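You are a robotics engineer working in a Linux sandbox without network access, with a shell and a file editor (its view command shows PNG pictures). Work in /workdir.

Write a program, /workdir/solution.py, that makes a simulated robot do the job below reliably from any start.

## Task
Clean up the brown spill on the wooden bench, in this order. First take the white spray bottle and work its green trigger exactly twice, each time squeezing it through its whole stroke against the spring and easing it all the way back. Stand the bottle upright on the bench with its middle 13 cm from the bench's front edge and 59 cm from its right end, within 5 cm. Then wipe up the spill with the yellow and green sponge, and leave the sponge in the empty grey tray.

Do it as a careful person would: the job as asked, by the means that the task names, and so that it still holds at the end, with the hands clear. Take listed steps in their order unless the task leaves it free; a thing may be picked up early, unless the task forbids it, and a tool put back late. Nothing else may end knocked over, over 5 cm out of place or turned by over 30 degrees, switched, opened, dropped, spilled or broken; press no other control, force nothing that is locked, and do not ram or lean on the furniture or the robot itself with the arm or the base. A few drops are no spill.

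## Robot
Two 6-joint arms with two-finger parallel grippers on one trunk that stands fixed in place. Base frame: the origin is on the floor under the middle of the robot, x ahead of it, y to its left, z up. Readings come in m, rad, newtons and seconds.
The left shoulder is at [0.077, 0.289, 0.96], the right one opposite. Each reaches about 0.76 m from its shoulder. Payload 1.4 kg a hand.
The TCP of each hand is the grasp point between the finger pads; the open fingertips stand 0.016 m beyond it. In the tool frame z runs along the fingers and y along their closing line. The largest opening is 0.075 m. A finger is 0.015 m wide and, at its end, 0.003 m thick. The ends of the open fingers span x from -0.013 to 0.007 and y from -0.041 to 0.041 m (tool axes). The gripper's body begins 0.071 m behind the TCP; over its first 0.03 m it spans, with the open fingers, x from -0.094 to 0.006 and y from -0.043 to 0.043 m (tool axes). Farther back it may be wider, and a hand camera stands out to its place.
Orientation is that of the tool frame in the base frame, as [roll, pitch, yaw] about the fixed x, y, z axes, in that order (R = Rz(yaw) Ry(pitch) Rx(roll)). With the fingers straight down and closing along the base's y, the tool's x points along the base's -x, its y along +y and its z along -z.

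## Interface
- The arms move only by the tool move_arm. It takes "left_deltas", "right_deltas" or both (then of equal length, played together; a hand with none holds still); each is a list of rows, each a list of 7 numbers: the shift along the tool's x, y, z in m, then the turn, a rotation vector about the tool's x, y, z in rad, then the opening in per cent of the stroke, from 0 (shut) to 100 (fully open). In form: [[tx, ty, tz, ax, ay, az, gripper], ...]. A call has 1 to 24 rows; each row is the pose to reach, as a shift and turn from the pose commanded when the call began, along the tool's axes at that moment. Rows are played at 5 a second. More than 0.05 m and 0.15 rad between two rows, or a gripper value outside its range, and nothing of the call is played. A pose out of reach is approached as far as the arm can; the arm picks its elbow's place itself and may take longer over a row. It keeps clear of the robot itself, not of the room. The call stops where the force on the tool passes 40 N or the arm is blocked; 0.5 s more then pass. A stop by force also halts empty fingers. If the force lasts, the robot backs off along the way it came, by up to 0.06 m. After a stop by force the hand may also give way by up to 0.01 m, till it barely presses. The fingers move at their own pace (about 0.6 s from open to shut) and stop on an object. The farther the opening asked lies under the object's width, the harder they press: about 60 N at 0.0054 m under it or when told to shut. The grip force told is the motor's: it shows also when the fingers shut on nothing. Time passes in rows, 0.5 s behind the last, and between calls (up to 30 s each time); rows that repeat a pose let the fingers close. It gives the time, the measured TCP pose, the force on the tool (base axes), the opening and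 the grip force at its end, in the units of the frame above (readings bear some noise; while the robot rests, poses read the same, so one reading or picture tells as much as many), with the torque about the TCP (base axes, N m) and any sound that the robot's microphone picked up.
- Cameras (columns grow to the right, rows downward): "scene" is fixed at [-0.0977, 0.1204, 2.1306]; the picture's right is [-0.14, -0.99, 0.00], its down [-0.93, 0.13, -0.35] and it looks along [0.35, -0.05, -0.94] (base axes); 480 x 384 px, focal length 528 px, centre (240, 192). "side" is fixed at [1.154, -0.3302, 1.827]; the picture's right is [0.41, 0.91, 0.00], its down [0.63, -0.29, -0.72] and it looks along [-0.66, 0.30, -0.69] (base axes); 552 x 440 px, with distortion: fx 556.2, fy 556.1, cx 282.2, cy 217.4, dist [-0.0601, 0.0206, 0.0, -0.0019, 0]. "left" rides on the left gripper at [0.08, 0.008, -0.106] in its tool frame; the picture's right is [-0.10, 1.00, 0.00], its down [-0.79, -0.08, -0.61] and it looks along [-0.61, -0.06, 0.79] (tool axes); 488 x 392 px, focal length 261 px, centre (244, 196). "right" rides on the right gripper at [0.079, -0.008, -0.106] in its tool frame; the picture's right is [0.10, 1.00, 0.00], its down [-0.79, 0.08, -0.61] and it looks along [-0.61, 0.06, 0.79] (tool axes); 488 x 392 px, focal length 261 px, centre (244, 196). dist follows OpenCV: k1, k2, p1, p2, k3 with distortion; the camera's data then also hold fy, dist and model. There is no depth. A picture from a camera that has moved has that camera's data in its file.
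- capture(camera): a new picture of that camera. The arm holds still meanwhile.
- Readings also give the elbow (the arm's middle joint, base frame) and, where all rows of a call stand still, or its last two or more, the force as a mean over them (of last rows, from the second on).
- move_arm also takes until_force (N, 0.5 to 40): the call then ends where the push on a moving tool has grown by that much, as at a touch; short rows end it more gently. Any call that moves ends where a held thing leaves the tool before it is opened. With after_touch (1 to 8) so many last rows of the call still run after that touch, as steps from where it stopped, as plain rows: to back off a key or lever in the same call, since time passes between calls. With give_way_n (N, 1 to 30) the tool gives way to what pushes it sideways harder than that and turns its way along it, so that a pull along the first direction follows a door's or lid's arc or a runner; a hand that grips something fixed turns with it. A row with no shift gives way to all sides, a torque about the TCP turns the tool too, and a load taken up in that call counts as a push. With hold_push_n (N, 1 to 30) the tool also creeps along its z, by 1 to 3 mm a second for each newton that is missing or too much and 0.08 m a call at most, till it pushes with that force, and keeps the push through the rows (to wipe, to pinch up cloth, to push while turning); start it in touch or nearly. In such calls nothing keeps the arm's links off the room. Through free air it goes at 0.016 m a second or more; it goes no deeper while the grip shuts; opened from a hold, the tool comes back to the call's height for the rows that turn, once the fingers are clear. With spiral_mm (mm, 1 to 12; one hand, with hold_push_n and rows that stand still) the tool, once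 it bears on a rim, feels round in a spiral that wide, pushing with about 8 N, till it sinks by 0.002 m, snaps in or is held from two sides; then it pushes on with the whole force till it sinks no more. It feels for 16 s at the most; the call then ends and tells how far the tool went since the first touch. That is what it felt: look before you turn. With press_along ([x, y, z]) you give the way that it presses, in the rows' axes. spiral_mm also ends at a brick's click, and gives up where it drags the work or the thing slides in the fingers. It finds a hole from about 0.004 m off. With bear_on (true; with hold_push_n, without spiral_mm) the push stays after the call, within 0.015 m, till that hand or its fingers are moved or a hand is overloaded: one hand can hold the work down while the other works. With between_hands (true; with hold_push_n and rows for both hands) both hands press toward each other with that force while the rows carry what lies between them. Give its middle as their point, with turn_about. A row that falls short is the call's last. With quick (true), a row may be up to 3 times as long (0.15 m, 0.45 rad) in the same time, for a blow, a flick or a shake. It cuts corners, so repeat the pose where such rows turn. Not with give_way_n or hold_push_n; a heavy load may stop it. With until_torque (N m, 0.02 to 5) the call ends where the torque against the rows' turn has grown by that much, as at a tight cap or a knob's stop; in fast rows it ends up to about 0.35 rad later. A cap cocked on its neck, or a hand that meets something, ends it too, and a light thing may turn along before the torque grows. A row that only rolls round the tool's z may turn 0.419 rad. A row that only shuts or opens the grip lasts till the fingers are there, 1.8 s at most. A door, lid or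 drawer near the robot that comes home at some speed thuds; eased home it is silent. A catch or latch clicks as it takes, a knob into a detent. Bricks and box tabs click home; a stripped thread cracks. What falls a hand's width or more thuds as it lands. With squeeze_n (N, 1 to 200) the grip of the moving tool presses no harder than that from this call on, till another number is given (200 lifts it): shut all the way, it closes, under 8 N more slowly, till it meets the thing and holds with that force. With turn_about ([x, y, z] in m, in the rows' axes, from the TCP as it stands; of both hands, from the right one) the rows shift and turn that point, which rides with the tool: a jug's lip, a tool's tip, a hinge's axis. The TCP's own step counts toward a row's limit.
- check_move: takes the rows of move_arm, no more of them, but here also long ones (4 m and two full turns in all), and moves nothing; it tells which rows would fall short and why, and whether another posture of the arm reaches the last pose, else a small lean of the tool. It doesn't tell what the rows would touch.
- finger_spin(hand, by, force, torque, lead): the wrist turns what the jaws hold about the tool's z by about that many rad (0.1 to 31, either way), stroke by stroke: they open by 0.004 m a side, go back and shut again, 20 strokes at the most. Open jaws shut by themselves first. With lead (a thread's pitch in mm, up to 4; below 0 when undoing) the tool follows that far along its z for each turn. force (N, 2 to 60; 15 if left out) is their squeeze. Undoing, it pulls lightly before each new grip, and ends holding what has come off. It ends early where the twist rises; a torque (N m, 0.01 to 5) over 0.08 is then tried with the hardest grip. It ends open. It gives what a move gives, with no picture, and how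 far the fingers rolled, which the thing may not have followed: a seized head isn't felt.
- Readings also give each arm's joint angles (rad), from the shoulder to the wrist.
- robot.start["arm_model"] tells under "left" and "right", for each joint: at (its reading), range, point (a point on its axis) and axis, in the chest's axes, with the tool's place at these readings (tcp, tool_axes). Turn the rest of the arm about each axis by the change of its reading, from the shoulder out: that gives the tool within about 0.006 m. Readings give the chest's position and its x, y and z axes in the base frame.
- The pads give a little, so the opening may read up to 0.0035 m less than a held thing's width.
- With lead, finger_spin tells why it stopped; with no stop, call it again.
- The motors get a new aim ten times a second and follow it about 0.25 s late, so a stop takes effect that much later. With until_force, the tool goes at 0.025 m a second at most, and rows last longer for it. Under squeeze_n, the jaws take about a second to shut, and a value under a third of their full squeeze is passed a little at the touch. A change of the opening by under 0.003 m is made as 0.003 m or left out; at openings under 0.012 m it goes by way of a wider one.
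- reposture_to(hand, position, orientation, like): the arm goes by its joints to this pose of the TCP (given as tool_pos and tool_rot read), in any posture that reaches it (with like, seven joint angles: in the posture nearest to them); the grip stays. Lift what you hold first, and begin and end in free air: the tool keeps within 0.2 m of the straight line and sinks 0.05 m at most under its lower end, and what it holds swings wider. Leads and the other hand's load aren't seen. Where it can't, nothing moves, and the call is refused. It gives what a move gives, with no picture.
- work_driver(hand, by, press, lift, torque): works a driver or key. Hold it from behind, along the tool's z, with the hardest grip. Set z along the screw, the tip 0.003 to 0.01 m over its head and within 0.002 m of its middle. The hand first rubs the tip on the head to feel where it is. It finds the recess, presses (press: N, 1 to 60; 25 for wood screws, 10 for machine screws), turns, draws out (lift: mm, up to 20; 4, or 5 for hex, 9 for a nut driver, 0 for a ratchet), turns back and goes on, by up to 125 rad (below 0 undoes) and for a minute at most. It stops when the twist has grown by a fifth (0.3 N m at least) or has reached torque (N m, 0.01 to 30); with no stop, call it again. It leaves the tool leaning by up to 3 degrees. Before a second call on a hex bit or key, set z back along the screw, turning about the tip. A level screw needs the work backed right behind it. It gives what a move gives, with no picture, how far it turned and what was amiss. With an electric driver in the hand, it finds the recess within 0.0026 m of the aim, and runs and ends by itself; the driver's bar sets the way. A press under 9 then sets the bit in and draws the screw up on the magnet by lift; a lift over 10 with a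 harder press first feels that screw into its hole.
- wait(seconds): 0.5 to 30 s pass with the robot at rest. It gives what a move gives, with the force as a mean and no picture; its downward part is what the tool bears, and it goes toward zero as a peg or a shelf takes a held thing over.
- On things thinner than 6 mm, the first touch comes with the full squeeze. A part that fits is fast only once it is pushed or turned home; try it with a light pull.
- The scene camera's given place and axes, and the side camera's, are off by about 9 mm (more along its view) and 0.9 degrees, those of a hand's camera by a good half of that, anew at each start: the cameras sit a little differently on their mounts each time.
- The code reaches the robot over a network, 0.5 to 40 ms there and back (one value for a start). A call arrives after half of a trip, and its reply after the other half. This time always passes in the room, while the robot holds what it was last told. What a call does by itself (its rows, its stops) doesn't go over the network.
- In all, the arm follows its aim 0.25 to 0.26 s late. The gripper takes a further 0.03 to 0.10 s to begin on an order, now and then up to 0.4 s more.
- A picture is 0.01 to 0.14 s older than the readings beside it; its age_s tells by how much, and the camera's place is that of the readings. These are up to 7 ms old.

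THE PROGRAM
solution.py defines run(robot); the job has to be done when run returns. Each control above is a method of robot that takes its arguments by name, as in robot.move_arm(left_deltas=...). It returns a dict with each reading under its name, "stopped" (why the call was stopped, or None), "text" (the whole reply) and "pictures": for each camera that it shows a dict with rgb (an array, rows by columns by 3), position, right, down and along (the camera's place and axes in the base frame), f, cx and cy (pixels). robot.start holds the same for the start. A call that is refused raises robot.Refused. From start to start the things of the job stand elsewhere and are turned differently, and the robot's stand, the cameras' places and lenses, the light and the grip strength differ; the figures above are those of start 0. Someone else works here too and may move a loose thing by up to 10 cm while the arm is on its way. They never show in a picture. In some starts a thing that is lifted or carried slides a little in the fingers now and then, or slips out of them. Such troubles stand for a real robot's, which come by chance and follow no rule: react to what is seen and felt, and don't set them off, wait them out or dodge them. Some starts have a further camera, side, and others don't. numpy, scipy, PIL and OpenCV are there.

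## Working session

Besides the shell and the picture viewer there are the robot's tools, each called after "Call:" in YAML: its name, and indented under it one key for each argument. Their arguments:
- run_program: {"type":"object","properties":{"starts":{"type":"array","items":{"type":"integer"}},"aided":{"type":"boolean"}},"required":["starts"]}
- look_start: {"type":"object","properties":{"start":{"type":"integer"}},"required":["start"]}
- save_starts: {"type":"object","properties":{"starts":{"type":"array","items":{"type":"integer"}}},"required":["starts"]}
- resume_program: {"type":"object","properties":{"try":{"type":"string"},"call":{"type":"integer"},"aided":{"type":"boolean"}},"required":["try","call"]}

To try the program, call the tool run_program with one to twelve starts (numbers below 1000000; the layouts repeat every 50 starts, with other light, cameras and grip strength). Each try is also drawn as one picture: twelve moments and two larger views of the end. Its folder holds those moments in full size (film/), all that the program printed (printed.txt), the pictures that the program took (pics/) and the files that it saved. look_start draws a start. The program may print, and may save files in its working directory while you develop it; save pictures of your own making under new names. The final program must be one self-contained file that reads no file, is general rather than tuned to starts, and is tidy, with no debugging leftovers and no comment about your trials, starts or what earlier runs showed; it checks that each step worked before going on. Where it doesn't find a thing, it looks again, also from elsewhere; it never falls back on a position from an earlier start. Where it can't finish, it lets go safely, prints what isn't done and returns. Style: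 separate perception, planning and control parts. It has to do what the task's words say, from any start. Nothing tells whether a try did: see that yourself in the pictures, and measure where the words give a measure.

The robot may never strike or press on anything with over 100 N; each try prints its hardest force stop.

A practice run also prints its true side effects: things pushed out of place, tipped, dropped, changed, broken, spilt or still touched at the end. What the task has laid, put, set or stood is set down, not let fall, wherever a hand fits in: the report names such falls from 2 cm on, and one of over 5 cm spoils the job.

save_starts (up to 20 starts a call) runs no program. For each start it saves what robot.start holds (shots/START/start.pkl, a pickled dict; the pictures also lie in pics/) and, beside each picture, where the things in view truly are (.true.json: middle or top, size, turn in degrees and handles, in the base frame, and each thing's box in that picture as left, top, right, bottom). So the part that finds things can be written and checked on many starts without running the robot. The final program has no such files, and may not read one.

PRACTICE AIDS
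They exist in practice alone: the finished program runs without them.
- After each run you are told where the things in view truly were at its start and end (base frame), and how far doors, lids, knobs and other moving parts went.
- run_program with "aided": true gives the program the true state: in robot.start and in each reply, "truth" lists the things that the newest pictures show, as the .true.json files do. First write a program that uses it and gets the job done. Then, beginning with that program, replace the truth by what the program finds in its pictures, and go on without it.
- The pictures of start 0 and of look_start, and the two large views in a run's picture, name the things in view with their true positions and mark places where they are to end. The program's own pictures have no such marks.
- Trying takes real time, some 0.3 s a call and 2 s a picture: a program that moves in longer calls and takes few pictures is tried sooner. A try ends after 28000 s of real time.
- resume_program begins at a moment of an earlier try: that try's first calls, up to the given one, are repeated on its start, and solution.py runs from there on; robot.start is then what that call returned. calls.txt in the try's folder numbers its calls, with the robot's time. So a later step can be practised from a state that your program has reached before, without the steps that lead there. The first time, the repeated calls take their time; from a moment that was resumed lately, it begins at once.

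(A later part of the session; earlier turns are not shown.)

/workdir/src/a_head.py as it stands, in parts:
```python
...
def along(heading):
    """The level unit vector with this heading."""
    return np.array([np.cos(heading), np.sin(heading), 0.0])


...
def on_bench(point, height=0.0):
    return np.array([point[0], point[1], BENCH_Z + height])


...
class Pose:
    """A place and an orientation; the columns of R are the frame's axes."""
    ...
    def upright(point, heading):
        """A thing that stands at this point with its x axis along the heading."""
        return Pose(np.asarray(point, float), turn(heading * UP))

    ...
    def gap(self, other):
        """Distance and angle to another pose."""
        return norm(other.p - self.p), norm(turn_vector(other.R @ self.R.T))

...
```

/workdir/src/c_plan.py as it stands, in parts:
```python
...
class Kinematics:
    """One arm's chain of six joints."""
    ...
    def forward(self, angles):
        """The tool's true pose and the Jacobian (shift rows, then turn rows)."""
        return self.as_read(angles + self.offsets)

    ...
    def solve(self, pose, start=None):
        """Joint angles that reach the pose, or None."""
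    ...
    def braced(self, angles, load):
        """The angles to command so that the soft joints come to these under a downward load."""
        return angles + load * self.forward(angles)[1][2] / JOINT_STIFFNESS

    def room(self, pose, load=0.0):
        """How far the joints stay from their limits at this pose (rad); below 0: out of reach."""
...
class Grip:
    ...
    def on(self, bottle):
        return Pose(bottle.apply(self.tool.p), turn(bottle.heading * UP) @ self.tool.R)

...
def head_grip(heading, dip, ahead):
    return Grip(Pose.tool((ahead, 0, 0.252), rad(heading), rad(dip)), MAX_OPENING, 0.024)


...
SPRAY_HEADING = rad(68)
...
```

```bash
cd /workdir && cat src/b_see.py
```

```text
# ======================================================================================
# Perception
# ======================================================================================

# ---- Pictures ----


def ramp(values, low, high):
    return np.clip((values - low) / (high - low), 0, 1).astype(np.float32)


def blur(image, sigma):
    return cv2.GaussianBlur(image, (0, 0), sigma)


def close_gaps(mask):
    return cv2.morphologyEx(mask, cv2.MORPH_CLOSE, np.ones((5, 5), np.uint8))


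def blobs(mask, least_area):
    """The connected patches of a mask as arrays of (column, row), the largest first."""
    _, labels, stats, _ = cv2.connectedComponentsWithStats(mask.astype(np.uint8))
    areas = stats[:, cv2.CC_STAT_AREA]
    keep = [i for i in np.argsort(-areas) if i > 0 and areas[i] >= least_area]
    return [np.argwhere(labels == i)[:, ::-1] for i in keep]


def fill_hull(image, pixels, value):
    corners = np.round(np.clip(pixels, -20000, 20000) * 16).astype(np.int32)
    cv2.fillConvexPoly(image, cv2.convexHull(corners), value, cv2.LINE_8, 4)


def camera_pose(picture):
    axes = np.column_stack([picture["right"], picture["down"], picture["along"]])
    return Pose(np.array(picture["position"], float), Rotation.from_matrix(axes).as_matrix())


class View:
    """A picture with the pose of its camera, whose axes are right, down and along."""

    def __init__(self, picture, pose, gains=1.0):
        self.rgb = np.asarray(picture["rgb"], np.float32) * np.float32(gains)
        self.pose = pose
        self.focal = float(picture["f"])
        self.centre = np.array([picture["cx"], picture["cy"]]) - 0.5
        self.clear = np.ones(self.rgb.shape[:2], np.float32)

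    def project(self, points):
        local = (np.asarray(points) - self.pose.p) @ self.pose.R
        return local[..., :2] / np.maximum(local[..., 2:], 0.01) * self.focal + self.centre

    def ray(self, pixel):
        return self.pose.R @ np.append((pixel - self.centre) / self.focal, 1.0)

    def at_height(self, pixel, z):
        """Where this pixel's ray meets a level plane, or None."""
        ray = self.ray(pixel)
        reach = (z - self.pose.p[2]) / ray[2]
        return self.pose.p + reach * ray if 0.03 < reach < 1.0 else None

    def pixels_per_metre(self, point):
        return self.focal / max((point - self.pose.p) @ self.pose.R[:, 2], 0.03)

    def hide(self, corners):
        """Disregard what lies behind a convex body."""
        fill_hull(self.clear, self.project(corners), 0.0)

    @cached_property
    def chroma(self):
        """log(red / green) and log(green / blue): colour without brightness."""
        red, green, blue = cv2.split(np.log(blur(self.rgb, 0.7) + 8))
        return red - green, green - blue

    @cached_property
    def warmth(self):
        return self.chroma[0] + self.chroma[1]

    @cached_property
    def brightness(self):
        """Relative to the bench's wood."""
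        level = blur(self.rgb[..., 1], 0.7)
        wood = level[(self.warmth > 0.22) & (self.warmth < 0.5) & (level > 70)]
        return level / (np.median(wood) if len(wood) > 500 else 170.0)

    @cached_property
    def green(self):
        """The share of each pixel that is green: at a rim, relative to the green beside it."""
        red, green, blue = cv2.split(blur(self.rgb, 0.5))
        sure = (green - np.maximum(red, blue)) / (green + 20) > 0.14
        excess = green - (red + blue) / 2
        beside = cv2.dilate(excess * sure, np.ones((5, 5), np.uint8))
        rim = ramp(excess / np.maximum(beside, 1), 0.2, 0.8) * (beside > 0)
        return np.maximum(rim, cv2.erode(np.uint8(sure), np.ones((3, 3), np.uint8)))

    @cached_property
    def yellow(self):
        redder, less_blue = self.chroma
        return ramp(less_blue - redder, 0.30, 0.50) * ramp(redder, -0.2, -0.1)

    @cached_property
    def foam(self):
        """Either of the sponge's colours."""
        return close_gaps(np.maximum(self.green, self.yellow))

    @cached_property
    def white(self):
        return ramp(np.abs(self.chroma).sum(0), 0.26, 0.18) * ramp(self.brightness, 0.3, 0.45)

    @cached_property
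    def grey(self):
        return ramp(np.abs(self.chroma).sum(0), 0.24, 0.15) * ramp(self.brightness, 1.2, 1.0)


class TopView:
    """A level patch seen from straight above: rows run along its x, columns along its y."""

    def __init__(self, view, centre, half_size, cell=0.002, heading=0.0):
        self.cell = cell
        x, y = np.meshgrid(*(np.arange(-half, half, cell) for half in half_size), indexing="ij")
        self.points = Pose.upright(centre, heading).apply(np.dstack([x, y, 0 * x]))
        self.pixels = view.project(self.points).astype(np.float32)
        self.seen = self.sample(view.clear) > 0.99

    def sample(self, image):
        return cv2.remap(image, self.pixels, None, cv2.INTER_LINEAR)

    def places(self, cells):
        return self.points[cells[:, 1], cells[:, 0]]

    def mean_beside(self, values, rows, columns):
        """For each cell, the mean in a box at these offsets from it; NaN if mostly unseen."""
        reach = np.abs([rows, columns]).max()
        box = np.zeros((2 * reach + 1,) * 2, np.float32)
        box[reach + rows[0]:reach + rows[1], reach + columns[0]:reach + columns[1]] = 1
        total, count = (cv2.filter2D(np.float32(image), -1, box, borderType=cv2.BORDER_CONSTANT)
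                        for image in (values * self.seen, self.seen))
        return np.where(count > 0.45 * box.sum(), total / np.maximum(count, 1), np.nan)


# ---- Shapes: convex parts that are coloured, or plain and only hide what is behind them ----


@dataclass
class Part:
    corners: np.ndarray
    coloured: bool

    def far_to_near(self, eye):
        return [self]


@dataclass
class Split:
    """Two groups of parts with a plane between them, which settles which hides the other."""

    normal: tuple
    offset: float
    behind: object
    ahead: object

    def far_to_near(self, eye):
        order = (self.behind, self.ahead)
        far, near = order if eye @ self.normal > self.offset else order[::-1]
        return far.far_to_near(eye) + near.far_to_near(eye)


@dataclass
class Shape:
    parts: object
    centre: tuple
    radius: float


def slab(profile, width, coloured):
    """A profile in x and z, drawn out along y."""
    corners = [(x, y, z) for x, z in profile for y in (-width / 2, width / 2)]
    return Part(np.array(corners), coloured)


def rounded(length, width, radius, z):
    """The outline of a level rectangle with round corners."""
    angles = np.repeat(np.arange(4) * np.pi / 2, 5) + np.tile(np.linspace(0, np.pi / 2, 5), 4)
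    quarters = np.repeat([(1, 1), (-1, 1), (-1, -1), (1, -1)], 5, axis=0)
    outline = quarters * (length / 2 - radius, width / 2 - radius)
    outline += radius * np.column_stack([np.cos(angles), np.sin(angles)])
    return np.column_stack([outline, np.full(len(outline), z)])


def block(length, width, radius, bottom, top, coloured):
    return Part(np.vstack([rounded(length, width, radius, z) for z in (bottom, top)]), coloured)


def cylinder(radius, bottom, top, coloured):
    return block(2 * radius, 2 * radius, radius, bottom, top, coloured)


def bottle_shape():
    """The bottle from its shoulder up, green parts coloured. Origin: its foot; x: the nozzle."""
    x_axis, z_axis = (1, 0, 0), (0, 0, 1)
    shoulder = np.vstack([rounded(0.07, 0.04, 0.02, 0.14), rounded(0.03, 0.03, 0.015, 0.18)])
    neck = Split(z_axis, 0.18, Part(shoulder, False), cylinder(0.0155, 0.18, 0.2056, False))
    cap = Split(z_axis, 0.2235, cylinder(0.0163, 0.2056, 0.2235, True),
                cylinder(0.010, 0.2235, 0.237, True))
    trigger = Split(
        z_axis, 0.22,
        slab([(0.0408, 0.22), (0.0478, 0.22), (0.044, 0.1997), (0.0398, 0.1997)], 0.012, True),
        slab([(0.040, 0.246), (0.0334, 0.244), (0.0408, 0.22), (0.0478, 0.22)], 0.012, True))
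    under_head = Split(x_axis, 0.03, Split(z_axis, 0.2056, neck, cap), trigger)
    head = slab([(-0.018, 0.235), (0.005, 0.236), (0.046, 0.2476), (0.046, 0.27), (-0.018, 0.27)],
                0.025, False)
    tail = slab([(-0.018, 0.235), (-0.018, 0.27), (-0.026, 0.268), (-0.033, 0.26),
                 (-0.044, 0.228), (-0.039, 0.224)], 0.025, False)
    nozzle = slab([(0.046, 0.251), (0.059, 0.251), (0.059, 0.266), (0.046, 0.266)], 0.015, True)
    middle = Split((-0.28, 0, 1), 0.2346, under_head, head)
    parts = Split(x_axis, 0.046, Split(x_axis, -0.018, tail, middle), nozzle)
    return Shape(parts, (0.012, 0, 0.228), 0.075)


BOTTLE = bottle_shape()
BOTTLE_MIDDLE = np.array([0.005, 0.0, 0.135])
COLLAR = np.array([0.0, 0.0, 0.216])
SPONGE_SIZE = np.array([0.09, 0.06, 0.032])
SPONGE = Shape(block(0.09, 0.06, 0.008, 0.0, 0.032, True), (0, 0, 0.016), 0.085)
TRAY_SIZE = np.array([0.15, 0.11, 0.045])
TRAY = Shape(Part(np.vstack([rounded(0.136, 0.096, 0.008, 0.0), rounded(0.15, 0.11, 0.008, 0.042),
                             rounded(0.15, 0.11, 0.008, 0.045)]), True), (0, 0, 0.022), 0.135)


# ---- Fitting a shape to a colour mask ----


class Fitter:
    """Compares a shape with a mask, in a square cut-out around a place."""

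    FINE = 3

    def __init__(self, view, mask, shape, place, size=110):
        self.view, self.shape = view, shape
        span = 2 * shape.radius * view.pixels_per_metre(place)
        self.size = int(min(size, span))
        self.zoom = self.size / span
        self.corner = view.project(place) - span / 2
        self.metres_per_cell = 2 * shape.radius / self.size
        self.mask = self.cut(mask)
        self.clear = (self.cut(view.clear) > 0.99).astype(np.float32)

    def cut(self, image):
        shift = -self.corner * self.zoom
        matrix = np.array([[self.zoom, 0, shift[0]], [0, self.zoom, shift[1]]])
        return cv2.warpAffine(blur(image, 0.35 / self.zoom), matrix, (self.size, self.size))

    def draw(self, pose, coloured=True):
        canvas = np.zeros((self.size * self.FINE,) * 2, np.uint8)
        for part in self.shape.parts.far_to_near(pose.inverse().apply(self.view.pose.p)):
            cells = (self.view.project(pose.apply(part.corners)) - self.corner) * self.zoom
            fill_hull(canvas, (cells + 0.5) * self.FINE - 0.5, 255 * (part.coloured == coloured))
        small = cv2.resize(canvas, (self.size, self.size), interpolation=cv2.INTER_AREA)
        return small * self.clear / 255

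    def refine(self, guess, spread, blurs):
        """The best pose near the guess; spread is its uncertainty (3 shifts, 3 turns)."""
        pivot = guess.apply(self.shape.centre)

        def moved(change):
            swing = turn(change[3:])
            return Pose(pivot + change[:3] + swing @ (guess.p - pivot), swing @ guess.R)

        steps = self.metres_per_cell * np.repeat([0.7, 1.5 / self.shape.radius], 3)
        prior = 1 / np.square(spread)
        change = np.zeros(6)
        for sigma in blurs:
            def drawn(offset):
                return blur(self.draw(moved(change + offset)), sigma).ravel()

            error = blur(self.mask * self.clear, sigma).ravel() - drawn(0)
            slopes = np.array([(drawn(e) - drawn(-e)) / (2 * e.sum()) for e in np.diag(steps)])
            weighted = slopes * 0.2 * sigma / (1 + (error / 0.3) ** 2)
            change += np.linalg.solve(weighted @ slopes.T + np.diag(prior),
                                      weighted @ error - prior * change)
        return moved(change)

    def judge(self, pose):
        drawn = self.draw(pose)
        rim = cv2.dilate(drawn, np.ones((7, 7), np.uint8)) * self.clear
        shared = np.minimum(drawn, self.mask).sum()
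        overlap = shared / max(np.maximum(drawn, self.mask * rim).sum(), 1.0)
        return Sighting(pose, overlap, (2 * shared - drawn.sum()) * self.metres_per_cell ** 2)


@dataclass
class Sighting:
    pose: Pose
    overlap: float      # of shape and mask, 0 to 1
    evidence: float     # area that agrees less area that does not, in square metres


COARSE_TO_FINE = (6, 6, 4, 4, 3, 2, 2, 1.5, 1, 1)
ROUGH = (0.03, 0.03, 0.015, rad(4), rad(4), rad(25))
NEAR = (0.012, 0.012, 0.008, rad(4), rad(4), rad(8))
FLAT = (0.012, 0.012, 0.004, rad(1), rad(1), rad(8))


def track_bottle(view, guess, spread=NEAR):
    """The bottle near where it is expected, or None."""
    fitter = Fitter(view, view.green, BOTTLE, guess.apply(BOTTLE.centre), size=140)
    found = fitter.judge(fitter.refine(guess, spread, (10, 8) + COARSE_TO_FINE + (1,)))
    return found if found.overlap > 0.55 and found.evidence > 0.6e-4 else None


def find_bottle(view):
    """The standing bottle anywhere in the picture, or None."""
    sightings = []
    for blob in blobs(view.green * view.clear > 0.5, 15)[:10]:
        collar = view.at_height(blob.mean(0), BENCH_Z + COLLAR[2])
        if collar is None or len(blob) > (0.06 * view.pixels_per_metre(collar)) ** 2:
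            continue
        fitter = Fitter(view, view.green, BOTTLE, collar, size=64)
        white = fitter.cut(view.white)
        target = blur(fitter.mask * fitter.clear, 2)
        guesses = [Pose.upright(on_bench(collar), rad(h)) for h in range(0, 360, 15)]
        guesses.sort(key=lambda pose: np.square(target - blur(fitter.draw(pose), 2)).sum())
        for guess in guesses[:5]:
            found = fitter.judge(fitter.refine(guess, ROUGH, (4, 3, 2, 2, 1.5, 1, 1)))
            plain = fitter.draw(found.pose, coloured=False)
            if found.overlap > 0.5 and (plain * white).sum() > 0.6 * plain.sum():
                sightings.append(found)
    if not sightings:
        return None
    best = track_bottle(view, max(sightings, key=lambda found: found.evidence).pose)
    return best if best and best.evidence > 3.5e-4 and best.pose.lean < rad(12) else None


def fit_flat_thing(view, mask, shape, places, least_overlap):
    """The best fit of a thing that lies on the bench at one of these places, or None."""
    sightings = []
    for place in places:
        fitter = Fitter(view, mask, shape, on_bench(place, shape.centre[2]), size=70)
        for heading in (-60, 0, 60):
            guess = Pose.upright(on_bench(place), rad(heading))
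            sightings.append(fitter.judge(fitter.refine(guess, ROUGH, (5, 5, 4, 3, 2, 2, 1))))
    if not sightings:
        return None
    rough = max(sightings, key=lambda found: found.overlap).pose
    guess = Pose.upright(on_bench(rough.p), rough.heading)
    fitter = Fitter(view, mask, shape, guess.apply(shape.centre))
    found = fitter.judge(fitter.refine(guess, ROUGH, COARSE_TO_FINE))
    whole = view.project(found.pose.apply(shape.parts.corners)).round().astype(int)
    inside = np.all((whole >= 0) & (whole < view.clear.shape[::-1]), axis=1)
    plausible = abs(found.pose.p[2] - BENCH_Z) < 0.035 and found.pose.lean < rad(12)
    return found if found.overlap > least_overlap and plausible and inside.mean() > 0.7 else None


def find_sponge(view, front_x):
    places = []
    for blob in blobs(view.foam * view.clear > 0.5, 150)[:6]:
        place = view.at_height(blob.mean(0), BENCH_Z + SPONGE_SIZE[2] / 2)
        if place is not None and -0.03 < place[0] - front_x < 0.36:
            if 0.002 < len(blob) / view.pixels_per_metre(place) ** 2 < 0.013:
                places.append(place)
    return fit_flat_thing(view, view.foam, SPONGE, places, 0.8)


def find_tray(view, front_x):
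    top = TopView(view, (front_x + 0.16, 0.1, BENCH_Z + 0.025), (0.2, 0.7), cell=0.005)
    grey = top.sample(view.grey) * top.seen * (top.points[..., 0] > front_x)
    contrast = blur(grey, 6) - blur(grey, 18)
    peaks = (contrast == cv2.dilate(contrast, np.ones((15, 15), np.uint8))) & (contrast > 0.25)
    places = top.points[peaks][np.argsort(-contrast[peaks])][:4]
    return fit_flat_thing(view, close_gaps(view.grey), TRAY, places, 0.75)


def track_tray(view, guess):
    """The tray near where it is expected, also if the sponge hides part of it, or None."""
    view.clear *= cv2.dilate(view.foam, np.ones((9, 9), np.uint8)) < 0.5
    fitter = Fitter(view, close_gaps(view.grey), TRAY, guess.apply(TRAY.centre))
    found = fitter.judge(fitter.refine(guess, FLAT, COARSE_TO_FINE))
    distance, angle = found.pose.gap(guess)
    return found if found.overlap > 0.85 and distance < 0.03 and angle < rad(12) else None


def find_stain(view, centre, half_size):
    """The points of a patch of the bench that are browner than its wood, and the share seen."""
    top = TopView(view, on_bench(centre), half_size)
    warmth, redder = top.sample(view.warmth), top.sample(view.chroma[0])
    colourful = cv2.dilate(view.foam, np.ones((7, 7), np.uint8))
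    bare = top.seen & (top.sample(colourful) < 0.5) & (top.sample(view.brightness) > 0.55)
    wood = bare & (warmth > 0.18)
    if wood.sum() < 200:
        return [], 0.0
    brown = (bare & (warmth > np.percentile(warmth[wood], 35) + 0.17)
             & (redder > np.percentile(redder[wood], 35) + 0.06))
    return [top.places(blob) for blob in blobs(brown, 5)], float(top.seen.mean())


def find_corner(view, centre, half_size):
    """The front right corner of the bench within a patch, or None."""
    best, corner = 1.0, None
    for skew in rad(np.arange(-9, 10, 3)):
        top = TopView(view, on_bench(centre), half_size, heading=skew)
        level = top.sample(view.brightness)
        warm = top.seen & (top.sample(view.warmth) > 0.12)
        if warm.sum() < 500:
            return None
        wood = ramp(level / np.percentile(level[warm], 85), 0.55, 0.8) * warm
        front = top.mean_beside(wood, (0, 5), (0, 25)) - top.mean_beside(wood, (-5, 0), (0, 25))
        end = top.mean_beside(wood, (0, 25), (0, 5)) - top.mean_beside(wood, (0, 25), (-5, 0))
        inside = top.mean_beside(wood, (0, 35), (0, 35))
        score = np.where((np.minimum(front, end) > 0.55) & (inside > 0.75), front + end, 0)
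        if score.max() > best:
            best, corner = score.max(), top.points.reshape(-1, 3)[score.argmax()]
    return corner


# ---- The hand cameras, calibrated against their own fingers and the room's edges ----

FINGERTIP = np.array([0.0057, 0.0393, 0.016])
FINGER = np.array([(0.008, -0.002, 0.018), (0.008, 0.005, 0.018), (-0.004, -0.002, 0.018),
                   (0.007, 0.024, -0.04), (0.007, 0.028, -0.06), (0.007, -0.002, -0.06),
                   (-0.05, -0.002, -0.04), (-0.08, -0.002, -0.06)])
PALM = np.array([(x, y, z) for x in (0.008, -0.09) for y in (-0.07, 0.07) for z in (-0.057, -0.1)])


def finger_corners(opening):
    """The corners of both fingers in the tool frame."""
    finger = FINGER + (0, opening / 2, 0)
    return finger, finger * (1, -1, 1)


def find_fingertip(level, expected):
    """The end of a dark finger that comes from below, to a fraction of a pixel, or None."""
    left, top = np.round(expected - (28, 28)).astype(int)
    window = cv2.resize(level[top:top + 64, left:left + 56], None, fx=4, fy=4)
    dark, light = np.percentile(window, 4), np.percentile(window, 60)
    fingers = blobs(window < (dark + light) / 2, 1000)
    if not fingers or light < 1.5 * dark:
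        return None
    columns, rows = fingers[0].T
    end = rows.min()
    width = np.count_nonzero(rows == end + 40) / 4
    if end < 4 or rows.max() < window.shape[0] - 1 or not 10.5 < width < 17.5:
        return None
    return np.array([left + (columns[rows < end + 16].mean() + 0.5) / 4, top + end / 4]) - 0.5


def find_straight_edges(view):
    """For each straight edge, the normal of its plane through the camera, and its length."""
    grey = np.uint8(255 * np.sqrt(np.clip(view.rgb.mean(2) / 255, 0, 1)))
    lines = cv2.createLineSegmentDetector().detect(grey)[0]
    clear = cv2.erode(view.clear, np.ones((9, 9), np.uint8))
    for first, last in [] if lines is None else lines.reshape(-1, 2, 2):
        column, row = ((first + last) / 2).astype(int)
        if norm(last - first) > 15 and clear[row, column]:
            normal = np.cross(view.ray(first), view.ray(last))
            yield normal / norm(normal), min(norm(last - first), 120)


def misalignment(view):
    """The small turn that squares a view with the room, and its weight (3 x 3), or None.

    The plane of an edge that runs along an axis of the room has its normal square to that axis.
    """
    edges = list(find_straight_edges(view))
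    if len(edges) < 10:
        return None
    normals, lengths = (np.array(column) for column in zip(*edges))
    trials = Rotation.from_rotvec(rad(list(itertools.product(np.arange(-9, 10, 1.5), repeat=3))))
    misfit = np.abs(trials.as_matrix() @ normals.T).min(1)
    votes = np.exp(-np.square(misfit / rad(1.2))) @ lengths
    swing = trials[np.argmax(votes * np.exp(-np.square(trials.magnitude() / rad(20))))].as_matrix()
    for scale in rad([1.5, 1.2, 1.0, 0.8, 0.6, 0.6]):
        turned = normals @ swing.T
        axes = np.eye(3)[np.abs(turned).argmin(1)]
        errors, slopes = (turned * axes).sum(1), np.cross(turned, axes)
        weighted = slopes.T * lengths / (1 + np.square(errors / scale)) ** 2
        support = weighted @ slopes
        swing = turn(-np.linalg.solve(support + np.eye(3), weighted @ errors)) @ swing
    if np.linalg.eigvalsh(support)[0] < 40:
        return None
    return turn_vector(swing), np.linalg.inv(np.eye(3) + 50 * np.linalg.inv(support))


class HandCamera:
    """Learns its true place on the hand and its colour cast."""

    LESSONS = 5

    def __init__(self, picture, tool):
        self.given_mount = self.mount = tool.inverse() @ camera_pose(picture)
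        self.brightest = np.zeros(picture["rgb"].shape[:2], np.float32)
        self.greys = []
        self.gains = np.ones(3)

    def calibrate(self, picture):
        """Learn from a picture with open, empty fingers."""
        if len(self.greys) < self.LESSONS:
            view = View(picture, self.given_mount)
            palm = view.rgb[-65:-10, 150:330].mean((0, 1))
            self.greys.append(palm / palm.mean())
            self.gains = 1 / np.mean(self.greys, axis=0)
            self.find_mount(view)

    def find_mount(self, view):
        """Place the camera by the fingertips; over several pictures only the fingers stay dark."""
        self.brightest = np.maximum(self.brightest, view.rgb.max(2))
        tips = np.array([FINGERTIP, FINGERTIP * (1, -1, 1)])
        pixels = [find_fingertip(self.brightest, pixel) for pixel in view.project(tips)]
        if any(pixel is None for pixel in pixels):
            return
        rays = [view.ray(pixel) / norm(view.ray(pixel)) for pixel in pixels]
        across = [np.eye(3) - np.outer(ray, ray) for ray in rays]
        place = np.linalg.solve(sum(across), sum(a @ tip for a, tip in zip(across, tips)))
        if norm(place - self.given_mount.p) < 0.015:
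            self.mount = Pose(place, self.given_mount.R)

    def view(self, picture, tool, opening):
        view = View(picture, tool @ self.mount, self.gains)
        for corners in (*finger_corners(opening), PALM):
            view.hide(tool.apply(corners))
        return view
```

```bash
cd /workdir && cat devwrap.py build.sh lib.py nv.py lg.py t11.py; ls; ls runs 2>/dev/null | tail -20
```

```text
import pickle as _pickle, traceback as _tb
class _Rec:
    def __init__(s,robot): s._r=robot; s.start=robot.start; s.Refused=robot.Refused; s.log=[('start',{},dict(robot.start))]; s.notes=[]
    def __getattr__(s,n):
        def f(**k):
            rep=getattr(s._r,n)(**k); s.log.append((n,k,dict(rep)))
            if rep.get('stopped'): print('   #STOP',len(s.log)-1)
            for line in rep.get('text','').split('\n'):
                if not line.startswith(('stops so','stopped','heard: click','t:','left_','right_','chest','taken','left joints','right joints')): print('   #',len(s.log)-1,line[:200])
            return rep
        return f
def _truth(name):
    for n,k,r in _REC.log[::-1]:
        for t in r.get('truth') or []:
            if t['name']==name: return t
def _plain(x):
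    if isinstance(x,Pose): return ('Pose',x.p,x.R)
    if isinstance(x,Sighting): return ('Sighting',x.pose.p,x.pose.R,x.overlap,x.evidence)
    if isinstance(x,View): return ('View',x.pose.p,x.pose.R,x.rgb.clip(0,255).astype(np.uint8),x.clear>0.5,x.focal,x.centre)
    if isinstance(x,(list,tuple)): return [_plain(y) for y in x]
    return x if isinstance(x,(int,float,str,np.ndarray,type(None))) else str(type(x))
_depth=[0]
def _spy(name):
    f=globals()[name]
    def g(*a):
        _depth[0]+=1
        try: out=f(*a)
        finally: _depth[0]-=1
        if _depth[0]==0: _REC.notes.append((len(_REC.log)-1,name,_plain(a),_plain(out)))
        return out
    globals()[name]=g
for _n in ('track_bottle','find_bottle','find_sponge','find_tray','find_stain','find_corner','track_tray'): _spy(_n)
_run=run
def run(robot):
    global _REC
    np.set_printoptions(suppress=True,precision=4,linewidth=200)
    _REC=_Rec(robot)
    try: _run(_REC)
    except Exception: _tb.print_exc(file=__import__('sys').stdout)
    finally:
        for n,k,r in _REC.log[1:]:
            if 'pictures' in r: r['pictures']={c:{a:b for a,b in p.items() if a!='rgb'} for c,p in (r['pictures'] or {}).items()}
        _pickle.dump(_REC.log,open('log.pkl','wb')); _pickle.dump(_REC.notes,open('notes.pkl','wb'))
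#!/bin/bash
cd /workdir; cat src/a_head.py src/b_see.py src/c_plan.py src/d_ctl.py src/e_job.py > solution.py
[ "$1" = final ] || cat devwrap.py >> solution.py
python -c "import ast;ast.parse(open('solution.py').read())"
import pickle,glob,time,sys,os
src=''.join(open('/workdir/src/'+f).read() for f in ['a_head.py','b_see.py','c_plan.py','d_ctl.py'])
exec(compile(src,'all_src','exec'))
np.set_printoptions(suppress=True,precision=4,linewidth=200)
def tool_of(rd,h):
    return Pose(np.array(rd[h+'_tool_pos']),Rotation.from_euler('xyz',rd[h+'_tool_rot']).as_matrix())
TW=[]
def views(run):
    """yield (index, hand, view, truth-dict, tool)"""
    log=pickle.load(open(run+'/log.pkl','rb')); st=log[0][2]; rd=st
    cams={h:HandCamera(st['pictures'][h],tool_of(st,h)) for h in ('left','right')}
    for h in cams: cams[h].calibrate(st['pictures'][h],tool_of(st,h))
    truth={}
    for n,k,r in log:
        for t in r.get('truth') or []: truth.setdefault(t['name'],t)
    out=[]
    for i,(n,k,r) in enumerate(log):
        if 'left_tool_pos' in r: rd=r
        for t in r.get('truth') or []: truth[t['name']]=t
        if n=='capture' and k['camera'] in cams:
            h=k['camera']; pic=r['pictures'][h]
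            if rd[h+'_gripper_width']>0.074 and rd[h+'_tool_pos'][2]>0.97: cams[h].calibrate(pic,tool_of(rd,h))
            tool=tool_of(rd,h)@cams[h].twist; TW.append((h,np.round(np.degrees(turn_vector(cams[h].twist.R)),1)))
            out.append((i,h,cams[h].view(pic,tool,rd[h+'_gripper_width']),dict(truth),tool))
    return out
def true_bottle(t):
    b=t['spray bottle']; hd=rad(b['yaw']+180)
    return Pose.upright(np.array(b['centre'])-0.005*along(hd)-[0,0,0.135],hd)
def true_sponge(t):
    c=np.array(t['sponge']['corners']); d=c[1]-c[0]
    if norm(d[:2])<0.075: d=c[2]-c[1]
    return Pose.upright(on_bench(t['sponge']['centre']),heading_of(d))
def true_tray(t):
    b=t['fittings tray']; return Pose.upright(on_bench(b['centre']),rad(b['yaw']+90))
def overlay(view,shape,pose,img=None,col=(0,0,255)):
    if img is None: img=np.clip(view.rgb[...,::-1],0,255).astype(np.uint8).copy()
    for part in shape.parts.far_to_near(pose.inverse().apply(view.pose.p)):
        px=view.project(pose.apply(part.corners))
        hull=cv2.convexHull(np.round(np.clip(px,-5000,5000)*16).astype(np.int32))
        cv2.polylines(img,[hull],True,col if part.coloured else (255,0,0),1,cv2.LINE_AA,4)
    return img
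"""nv.py run out ncols scale [from [to]] : montage of the program's looks with the fits drawn in"""
from lib import *
import json
run,out,n,sc=sys.argv[1],sys.argv[2],int(sys.argv[3]),float(sys.argv[4])
lo=int(sys.argv[5]) if len(sys.argv)>5 else 0; hi=int(sys.argv[6]) if len(sys.argv)>6 else 10**6
def unview(v):
    V=View({'rgb':v[3],'f':v[5],'cx':v[6][0]+.5,'cy':v[6][1]+.5},Pose(v[1],v[2])); V.clear=v[4].astype(np.float32); return V
notes=pickle.load(open(run+'/notes.pkl','rb')); log=pickle.load(open(run+'/log.pkl','rb'))
ims=[]
for i,name,a,o in notes:
    if not lo<=i<=hi: continue
    V=unview(a[0]); img=V.rgb[...,::-1].astype(np.uint8).copy(); txt=f'{i} {name}'
    t={x['name']:x for x in log[i][2].get('truth') or []}
    if isinstance(o,tuple) and o[0]=='Sighting':
        P=Pose(o[1],o[2]); sh={'find_sponge':SPONGE,'find_tray':TRAY,'track_tray':TRAY}.get(name,BOTTLE); overlay(V,sh,P,img)
        txt+=f' o={o[3]:.2f} e={o[4]*1e4:.1f}'
        s=f'{i} {name} {np.round(P.apply(sh.centre),3)} h={np.degrees(P.heading):.0f} lean={np.degrees(P.lean):.1f} o={o[3]:.2f} e={o[4]*1e4:.1f}'
        if sh is BOTTLE and 'spray bottle trigger' in t:
            s+=f' pivot err {np.round(1000*(P.apply((0.0362,0,0.248))-t["spray bottle trigger"]["pivot"]))}'
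            if 'spray bottle' in t: s+=f' dh={np.degrees(wrap(P.heading-rad(t["spray bottle"]["yaw"]+180))):.0f} tilt={t["spray bottle"]["tilt"]}'
        if sh is SPONGE and 'sponge' in t: s+=f' err {np.round(1000*(P.apply(sh.centre)-t["sponge"]["centre"]))}'
        if sh is TRAY and 'fittings tray' in t: s+=f' err {np.round(1000*(P.apply(sh.centre)-t["fittings tray"]["centre"]))}'
        print(s)
    elif name=='find_corner' and o is not None:
        cv2.circle(img,tuple(V.project(o).astype(int)),5,(0,0,255),1); print(i,name,o)
    elif name=='find_stain':
        for p in o[0]:
            for q in V.project(p)[::3].astype(int): cv2.circle(img,tuple(q),0,(255,0,255),-1)
        print(i,name,[(len(p),np.round(p.mean(0)[:2],3)) for p in o[0]][:4],round(o[1],2))
    else: print(i,name,o); txt+=' NONE'
    img=cv2.resize(img,None,fx=sc,fy=sc,interpolation=cv2.INTER_AREA if sc<1 else cv2.INTER_CUBIC); cv2.putText(img,txt,(5,img.shape[0]-8),0,0.55,(0,255,255),2); ims.append(img)
H=max(i.shape[0] for i in ims); W=max(i.shape[1] for i in ims); ims=[cv2.copyMakeBorder(i,0,H-i.shape[0],0,W-i.shape[1],0) for i in ims]
while len(ims)%n: ims.append(ims[0]*0)
cv2.imwrite(out,np.vstack([np.hstack(ims[i:i+n]) for i in range(0,len(ims),n)]))
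import pickle,sys,numpy as np
np.set_printoptions(suppress=True,precision=3,linewidth=220)
from scipy.spatial.transform import Rotation as Ro
log=pickle.load(open(sys.argv[1]+'/log.pkl','rb')); lo,hi=int(sys.argv[2]),int(sys.argv[3]); hands=sys.argv[4] if len(sys.argv)>4 else 'lr'
for i,(n,k,r) in enumerate(log):
    if not lo<=i<=hi: continue
    s=f'{i} {n[:4]} '+' '.join(f'{a[0]}{len(b)}' if a.endswith('deltas') else f'{a[:3]}={b}' for a,b in k.items())
    if 'left_tool_pos' in r:
        for h in ('left','right'):
            if h[0] in hands:
                z=Ro.from_euler('xyz',r[h+'_tool_rot']).as_matrix()[:,2]
                s+=f" |{np.array(r[h+'_tool_pos'])} h{np.degrees(np.arctan2(z[1],z[0])):.0f} d{-np.degrees(np.arcsin(z[2])):.0f} w={r[h+'_gripper_width']} ff={r[h+'_finger_force']:.0f} F={np.round(r.get(h+'_mean force',r[h+'_force'])).astype(int)}"
                if 'j' in hands: s+=f" q={np.round(r[h+'_joint angles'],2)}"
        for t in r.get('truth') or []:
            if t['name']=='spray bottle' and 's' not in hands: s+=f" B{t['centre']} y{t['yaw']:.0f} t{t['tilt']} f{t['foot_top_z'][0]}"
            if t['name']=='spray bottle trigger' and abs(t['now'])>0.4: s+=f" trig{t['now']}"
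            if t['name']=='sponge' and 's' in hands: s+=f" S{t['centre']}"
    if r.get('heard'): s+=f" heard {r['heard']}"
    if r.get('stopped'): s+=' STOP '+r['stopped'][:60]
    print(s)
from lib import *
st=pickle.load(open('shots/0/start.pkl','rb'))
chest=Pose(np.array(st["chest position"]),np.array(st["chest axes"]).T)
R=Kinematics(st['arm_model']['right'],chest); L=Kinematics(st['arm_model']['left'],chest)
def before(g,b,d):
    t=g.on(b); return t.shifted(-d*along(heading_of(t.R[:,2])))
def table(arm,grips,spots):
  for spot in spots:
    print(spot)
    for name,g,off in grips:
        s=''
        for h in range(-120,121,10):
            b=Pose.upright(on_bench(spot),rad(h-off)); t=g.on(b); r=before(g,b,0.075)
            a=min(arm.room(t,7.5),arm.room(t)); c=arm.room(r); o=arm.room(Pose(on_bench(r.p,0.33),r.R))
            s+=' .' if a<0.04 else ' s' if c<0.04 else ' o' if o<0.02 else ' #'
        print(f'{name:8}',s)
print(' '*8,''.join(f'{abs(h)//10:2d}' for h in range(-120,121,10)))
G=[('h55',head_grip(0,55,0),0),('h40',head_grip(0,40,0),0),('h25',head_grip(0,25,0),0),('h10',head_grip(0,10,0),0),('n10',neck_grip(90),90),('n25',Grip(Pose.tool((0,0,0.191),rad(90),rad(25)),0.053,0.03),90)]
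table(R,G,[(0.36,-0.25),(0.40,-0.2),(0.42,-0.18),(0.40,-0.1),(0.5,-0.25),(0.5,-0.1),(0.6,-0.2),(0.62,-0.05),(0.68,-0.1)])
print('LEFT'); table(L,G[1:5],[(0.36,-0.25),(0.42,-0.18),(0.5,-0.1),(0.6,-0.05)])
an3.py
build.sh
calib.py
col.py
crop.py
dev.py
devwrap.py
e1.py
e2.py
e3.py
e4.py
kin.py
lg.py
lib.py
mont.py
mp.py
nv.py
ov.py
pics
reach.py
reach2.py
runs
shots
solution.py
src
start0
summ.py
t1.py
t10.py
t11.py
t2.py
t3.py
t4.py
t5.py
t6.py
t7.py
t8.py
t9.py
tips.py
tips2.py
v
zoom.py
007_start5
008_start25
009_start4
010_start4
011_start1
012_start1
013_start1
013_start4
014_start0
014_start1
014_start25
014_start3
014_start5
014_start8
015_start25
016_start25
017_start25
018_start5
019_start5
020_start5
```

```bash
cd /workdir && cat t10.py; cat > t12.py <<'EOF'
from lib import *
st=pickle.load(open('shots/0/start.pkl','rb'))
chest=Pose(np.array(st["chest position"]),np.array(st["chest axes"]).T)
R=Kinematics(st['arm_model']['right'],chest)
def sag(tool):
    a=R.solve(tool)
    if a is None: return np.nan,0
    return 1000*R.forward(R.braced(a,7.5))[0].gap(tool)[0], R.room(tool,7.5)
for bx in (0.45,0.5,0.55):
    for by in (0,0.05,0.1):
        spill=on_bench((bx+0.02,by-0.06))
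        b=Pose.upright(spill-0.16*along(SPRAY_HEADING),SPRAY_HEADING)
        print(bx,by,[np.round(sag(head_grip(0,d,0).on(b)),2) for d in (25,40,50,55)])
EOF
python t12.py
```

```text
from lib import *
rows=[]
for run in sorted(glob.glob('runs/01[1-4]_*')):
    if not os.path.exists(run+'/log.pkl'): continue
    log=pickle.load(open(run+'/log.pkl','rb')); st=log[0][2]
    chest=Pose(np.array(st["chest position"]),np.array(st["chest axes"]).T); arm=Kinematics(st['arm_model']['right'],chest)
    cmd=tool_of(st,'right'); rd=st
    for i,(n,k,r) in enumerate(log):
        if n!='move_arm': continue
        if 'right_deltas' in k:
            row=np.array(k['right_deltas'][-1]); new=cmd@Pose(row[:3],turn(row[3:6]))
            meas=tool_of(rd if r['stopped'] else r,'right'); q=np.array((rd if r['stopped'] else r)['right_joint angles'])[arm.joints]
            d,a=meas.gap(new); qc=arm.solve(new,q)
            if d>0.045 or r['stopped']: rows.append((d,f"{run[5:]} {i} n={len(k['right_deltas'])} gap {d*1000:.0f} {np.degrees(a):.1f} moved {1000*cmd.gap(new)[0]:.0f}/{1000*tool_of(rd,'right').gap(tool_of(r,'right'))[0]:.0f} dq {None if qc is None else np.round(qc-q,2)} {(r['stopped'] or '')[:55]}"))
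            cmd=new
        if r['stopped']: cmd=tool_of(r,'right')
        rd=r
for d,s in sorted(rows)[-45:]: print(s)
print(arm.limits)
0.45 0 [array([35.06,  0.2 ]), array([33.57,  0.48]), array([30.63,  0.66]), array([28.65,  0.6 ])]
0.45 0.05 [array([40.19,  0.31]), array([38.32,  0.57]), array([34.47,  0.74]), array([31.92,  0.68])]
0.45 0.1 [array([46.75,  0.45]), array([43.45,  0.66]), array([38.41,  0.81]), array([35.27,  0.74])]
0.5 0 [array([38.61,  0.21]), array([36.47,  0.48]), array([33.2 ,  0.62]), array([31.12,  0.54])]
0.5 0.05 [array([43.06,  0.31]), array([40.69,  0.55]), array([36.65,  0.71]), array([34.09,  0.61])]
0.5 0.1 [array([48.85,  0.42]), array([45.35,  0.63]), array([40.32,  0.77]), array([37.23,  0.66])]
0.55 0 [array([42.52,  0.21]), array([39.83,  0.48]), array([36.21,  0.53]), array([34.  ,  0.44])]
0.55 0.05 [array([46.58,  0.3 ]), array([43.64,  0.54]), array([39.34,  0.61]), array([36.7,  0.5])]
0.55 0.1 [array([51.8,  0.4]), array([47.92,  0.61]), array([42.75,  0.66]), array([39.63,  0.54])]
```

```bash
cd /workdir && for s in 1 8 5; do echo == $s; python lg.py runs/014_start$s 0 200 r | awk '/ r[0-9]+ / && /ff=[1-9]/' | cut -c1-170 | head -24; done
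```

```text
== 1
32 move r11 |[ 0.568 -0.21   0.97 ] h39 d41 w=0.024 ff=55 F=[0 0 1] B[0.563, -0.214, 0.855] y-139 t0 f0.72
33 move r5 |[ 0.569 -0.209  0.973] h39 d40 w=0.024 ff=54 F=[-2 -1 -7] B[0.563, -0.214, 0.855] y-139 t0 f0.72
34 move r3 |[ 0.569 -0.209  0.989] h40 d41 w=0.024 ff=55 F=[ -5  -1 -11] B[0.563, -0.214, 0.872] y-139 t0 f0.736
35 move r16 |[ 0.468 -0.203  0.986] h68 d42 w=0.024 ff=55 F=[ 5  0 -8] B[0.463, -0.207, 0.87] y-112 t1 f0.734
36 move r2 |[ 0.466 -0.201  0.992] h68 d41 w=0.024 ff=54 F=[ 8 -2 -6] B[0.461, -0.207, 0.876] y-112 t1 f0.74
66 move r24 |[ 0.484 -0.281  0.993] h0 d41 w=0.024 ff=55 F=[ 3 -1 -6] B[0.476, -0.283, 0.875] y-178 t0 f0.74
67 move r11 |[ 0.49  -0.308  0.995] h-21 d40 w=0.024 ff=54 F=[ -9  -2 -11] B[0.485, -0.308, 0.876] y161 t0 f0.741
68 move r5 |[ 0.489 -0.309  0.979] h-21 d40 w=0.024 ff=54 F=[ 0  0 -5] B[0.483, -0.308, 0.86] y161 t0 f0.725
69 move r6 |[ 0.488 -0.309  0.972] h-21 d41 w=0.024 ff=54 F=[-3  0  0] B[0.482, -0.308, 0.855] y161 t0 f0.72
== 8
37 move r11 |[ 0.464 -0.174  0.975] h73 d37 w=0.0 ff=42 F=[ 0  0 -2] B[0.492, -0.165, 0.855] y-99 t0 f0.72
55 move r13 |[ 0.47  -0.163  0.925] h-3 d7 w=0.0301 ff=52 F=[-2 -1  1] B[0.492, -0.167, 0.855] y-93 t0 f0.72
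56 move r5 |[ 0.471 -0.163  0.929] h-3 d7 w=0.0301 ff=52 F=[ 1  1 -8] B[0.492, -0.166, 0.855] y-93 t0 f0.72
57 move r3 |[ 0.468 -0.162  0.936] h-3 d9 w=0.0301 ff=51 F=[  0   0 -14] B[0.486, -0.166, 0.861] y-92 t2 f0.724
58 move r2 |[ 0.47  -0.159  0.946] h-2 d7 w=0.0301 ff=52 F=[  2   2 -11] B[0.49, -0.16, 0.87] y-91 t1 f0.734
59 move r11 |[ 0.406 -0.156  0.934] h-18 d10 w=0.0301 ff=51 F=[ 0 -2 -7] B[0.427, -0.166, 0.866] y-107 t1 f0.73
60 move r2 |[ 0.406 -0.157  0.942] h-19 d8 w=0.0301 ff=51 F=[ 4  3 -9] B[0.429, -0.166, 0.873] y-108 t0 f0.738
61 move r5 |[ 0.409 -0.155  0.923] h-19 d8 w=0.0301 ff=52 F=[ 0  0 -4] B[0.433, -0.164, 0.856] y-108 t1 f0.72
62 move r6 |[ 0.409 -0.153  0.92 ] h-19 d8 w=0.0301 ff=51 F=[ 0 -2  3] B[0.433, -0.164, 0.855] y-108 t1 f0.72
84 move r11 |[ 0.428 -0.174  0.984] h69 d37 w=0.0239 ff=53 F=[0 0 0] B[0.434, -0.162, 0.855] y-109 t0 f0.72
85 move r5 |[ 0.428 -0.174  0.986] h69 d37 w=0.0239 ff=53 F=[ 2  0 -6] B[0.434, -0.162, 0.855] y-108 t0 f0.72
86 move r4 |[ 0.425 -0.174  1.001] h70 d38 w=0.0239 ff=53 F=[ -2   2 -10] B[0.427, -0.163, 0.87] y-108 t1 f0.734
87 move r2 |[ 0.423 -0.177  1.003] h69 d38 w=0.0239 ff=53 F=[ 6  0 -7] B[0.425, -0.166, 0.871] y-108 t2 f0.735
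88 move r4 |[ 0.412 -0.153  1.002] h67 d37 w=0.0239 ff=54 F=[10 -2 -5] B[0.415, -0.143, 0.869] y-112 t2 f0.733
89 move r2 |[ 0.408 -0.153  1.006] h66 d37 w=0.0239 ff=53 F=[ 6 -1 -6] B[0.415, -0.144, 0.873] y-112 t0 f0.738
114 move r24 |[ 0.418 -0.233  1.   ] h1 d37 w=0.0239 ff=53 F=[ -4  -3 -12] B[0.434, -0.238, 0.865] y180 t1 f0.729
115 move r10 |[ 0.422 -0.253  0.999] h-17 d39 w=0.0239 ff=53 F=[ -4  -3 -10] B[0.435, -0.262, 0.866] y161 t2 f0.729
116 move r2 |[ 0.424 -0.253  1.001] h-17 d38 w=0.0239 ff=53 F=[ -2  -1 -10] B[0.438, -0.263, 0.868] y161 t1 f0.731
117 move r5 |[ 0.425 -0.252  0.988] h-17 d37 w=0.0239 ff=53 F=[ 0  0 -1] B[0.444, -0.263, 0.855] y161 t0 f0.72
118 move r6 |[ 0.425 -0.253  0.985] h-17 d37 w=0.0239 ff=53 F=[-2  0  4] B[0.444, -0.262, 0.855] y161 t0 f0.72
== 5
31 move r11 |[ 0.611 -0.12   0.983] h5 d23 w=0.0238 ff=58 F=[-4 -1  0] B[0.617, -0.12, 0.855] y5 t0 f0.72
32 move r5 |[ 0.612 -0.12   0.986] h5 d23 w=0.0238 ff=57 F=[-5 -2 -8] B[0.617, -0.12, 0.855] y5 t0 f0.72
33 move r4 |[ 0.608 -0.121  0.985] h5 d26 w=0.0238 ff=58 F=[0 1 3] B[0.607, -0.123, 0.857] y5 t3 f0.719 STOP stopped in row 4 (right hand): the arm was blocked; the comm
34 move r2 |[ 0.608 -0.12   0.985] h5 d26 w=0.0238 ff=58 F=[1 1 2] B[0.607, -0.123, 0.857] y5 t3 f0.719
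35 move r2 |[ 0.608 -0.121  0.985] h5 d26 w=0.0238 ff=58 F=[3 1 4] B[0.607, -0.123, 0.857] y5 t3 f0.719
54 move r11 |[ 0.591 -0.126  0.982] h5 d23 w=0.0238 ff=57 F=[-3 -1  1] B[0.599, -0.126, 0.855] y5 t0 f0.72
55 move r5 |[ 0.592 -0.126  0.986] h5 d23 w=0.0238 ff=57 F=[ -7  -3 -10] B[0.598, -0.126, 0.855] y5 t0 f0.72
56 move r5 |[ 0.591 -0.127  0.997] h5 d25 w=0.0238 ff=58 F=[ -4  -2 -12] B[0.592, -0.128, 0.864] y5 t3 f0.727
57 move r2 |[ 0.586 -0.127  0.986] h5 d28 w=0.0236 ff=57 F=[-2  0 -1] B[0.582, -0.13, 0.858] y6 t5 f0.718 STOP stopped in row 2 (right hand): the arm was blocked; the com
58 move r2 |[ 0.586 -0.126  0.985] h6 d28 w=0.0238 ff=58 F=[0 1 1] B[0.582, -0.129, 0.858] y6 t5 f0.718
59 move r2 |[ 0.587 -0.126  0.985] h6 d28 w=0.0238 ff=58 F=[2 1 2] B[0.583, -0.129, 0.858] y6 t5 f0.719
82 move r11 |[ 0.571 -0.132  0.978] h7 d38 w=0.0238 ff=58 F=[0 1 1] B[0.572, -0.132, 0.855] y7 t0 f0.72
83 move r5 |[ 0.572 -0.132  0.981] h7 d38 w=0.0238 ff=58 F=[-4 -2 -8] B[0.572, -0.132, 0.855] y7 t0 f0.72
84 move r5 |[ 0.567 -0.134  1.001] h7 d40 w=0.0238 ff=58 F=[ -2  -1 -12] B[0.564, -0.135, 0.875] y7 t2 f0.738
85 move r24 |[ 0.519 -0.105  1.006] h68 d39 w=0.0238 ff=58 F=[-12  -1 -11] B[0.517, -0.105, 0.883] y69 t1 f0.747
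86 move r2 |[ 0.521 -0.105  1.   ] h69 d39 w=0.0238 ff=58 F=[-6  0 -9] B[0.519, -0.106, 0.877] y70 t1 f0.741
87 move r4 |[ 0.521 -0.105  0.986] h69 d39 w=0.0238 ff=58 F=[ 2  0 -6] B[0.518, -0.106, 0.863] y70 t1 f0.727
88 move r6 |[ 0.517 -0.105  0.977] h70 d40 w=0.0238 ff=58 F=[-5 -1 -2] B[0.513, -0.107, 0.856] y70 t2 f0.719
107 move r13 |[ 0.507 -0.104  0.916] h-17 d9 w=0.0318 ff=56 F=[-1  0  0] B[0.51, -0.109, 0.855] y69 t0 f0.72
108 move r5 |[ 0.508 -0.106  0.919] h-17 d9 w=0.0318 ff=56 F=[ 1  1 -8] B[0.51, -0.11, 0.855] y69 t0 f0.72
109 move r4 |[ 0.504 -0.109  0.935] h-17 d10 w=0.0318 ff=57 F=[  1  -1 -12] B[0.505, -0.114, 0.87] y69 t2 f0.733
110 move r24 |[ 0.519 -0.095  0.946] h58 d8 w=0.0318 ff=56 F=[-5 -1 -7] B[0.521, -0.096, 0.882] y144 t1 f0.746
111 move r2 |[ 0.52  -0.094  0.948] h59 d8 w=0.0318 ff=56 F=[-5  0 -7] B[0.522, -0.095, 0.883] y145 t1 f0.747
112 move r2 |[ 0.522 -0.097  0.937] h60 d9 w=0.0318 ff=56 F=[-7  1 -8] B[0.523, -0.099, 0.873] y146 t1 f0.737
```

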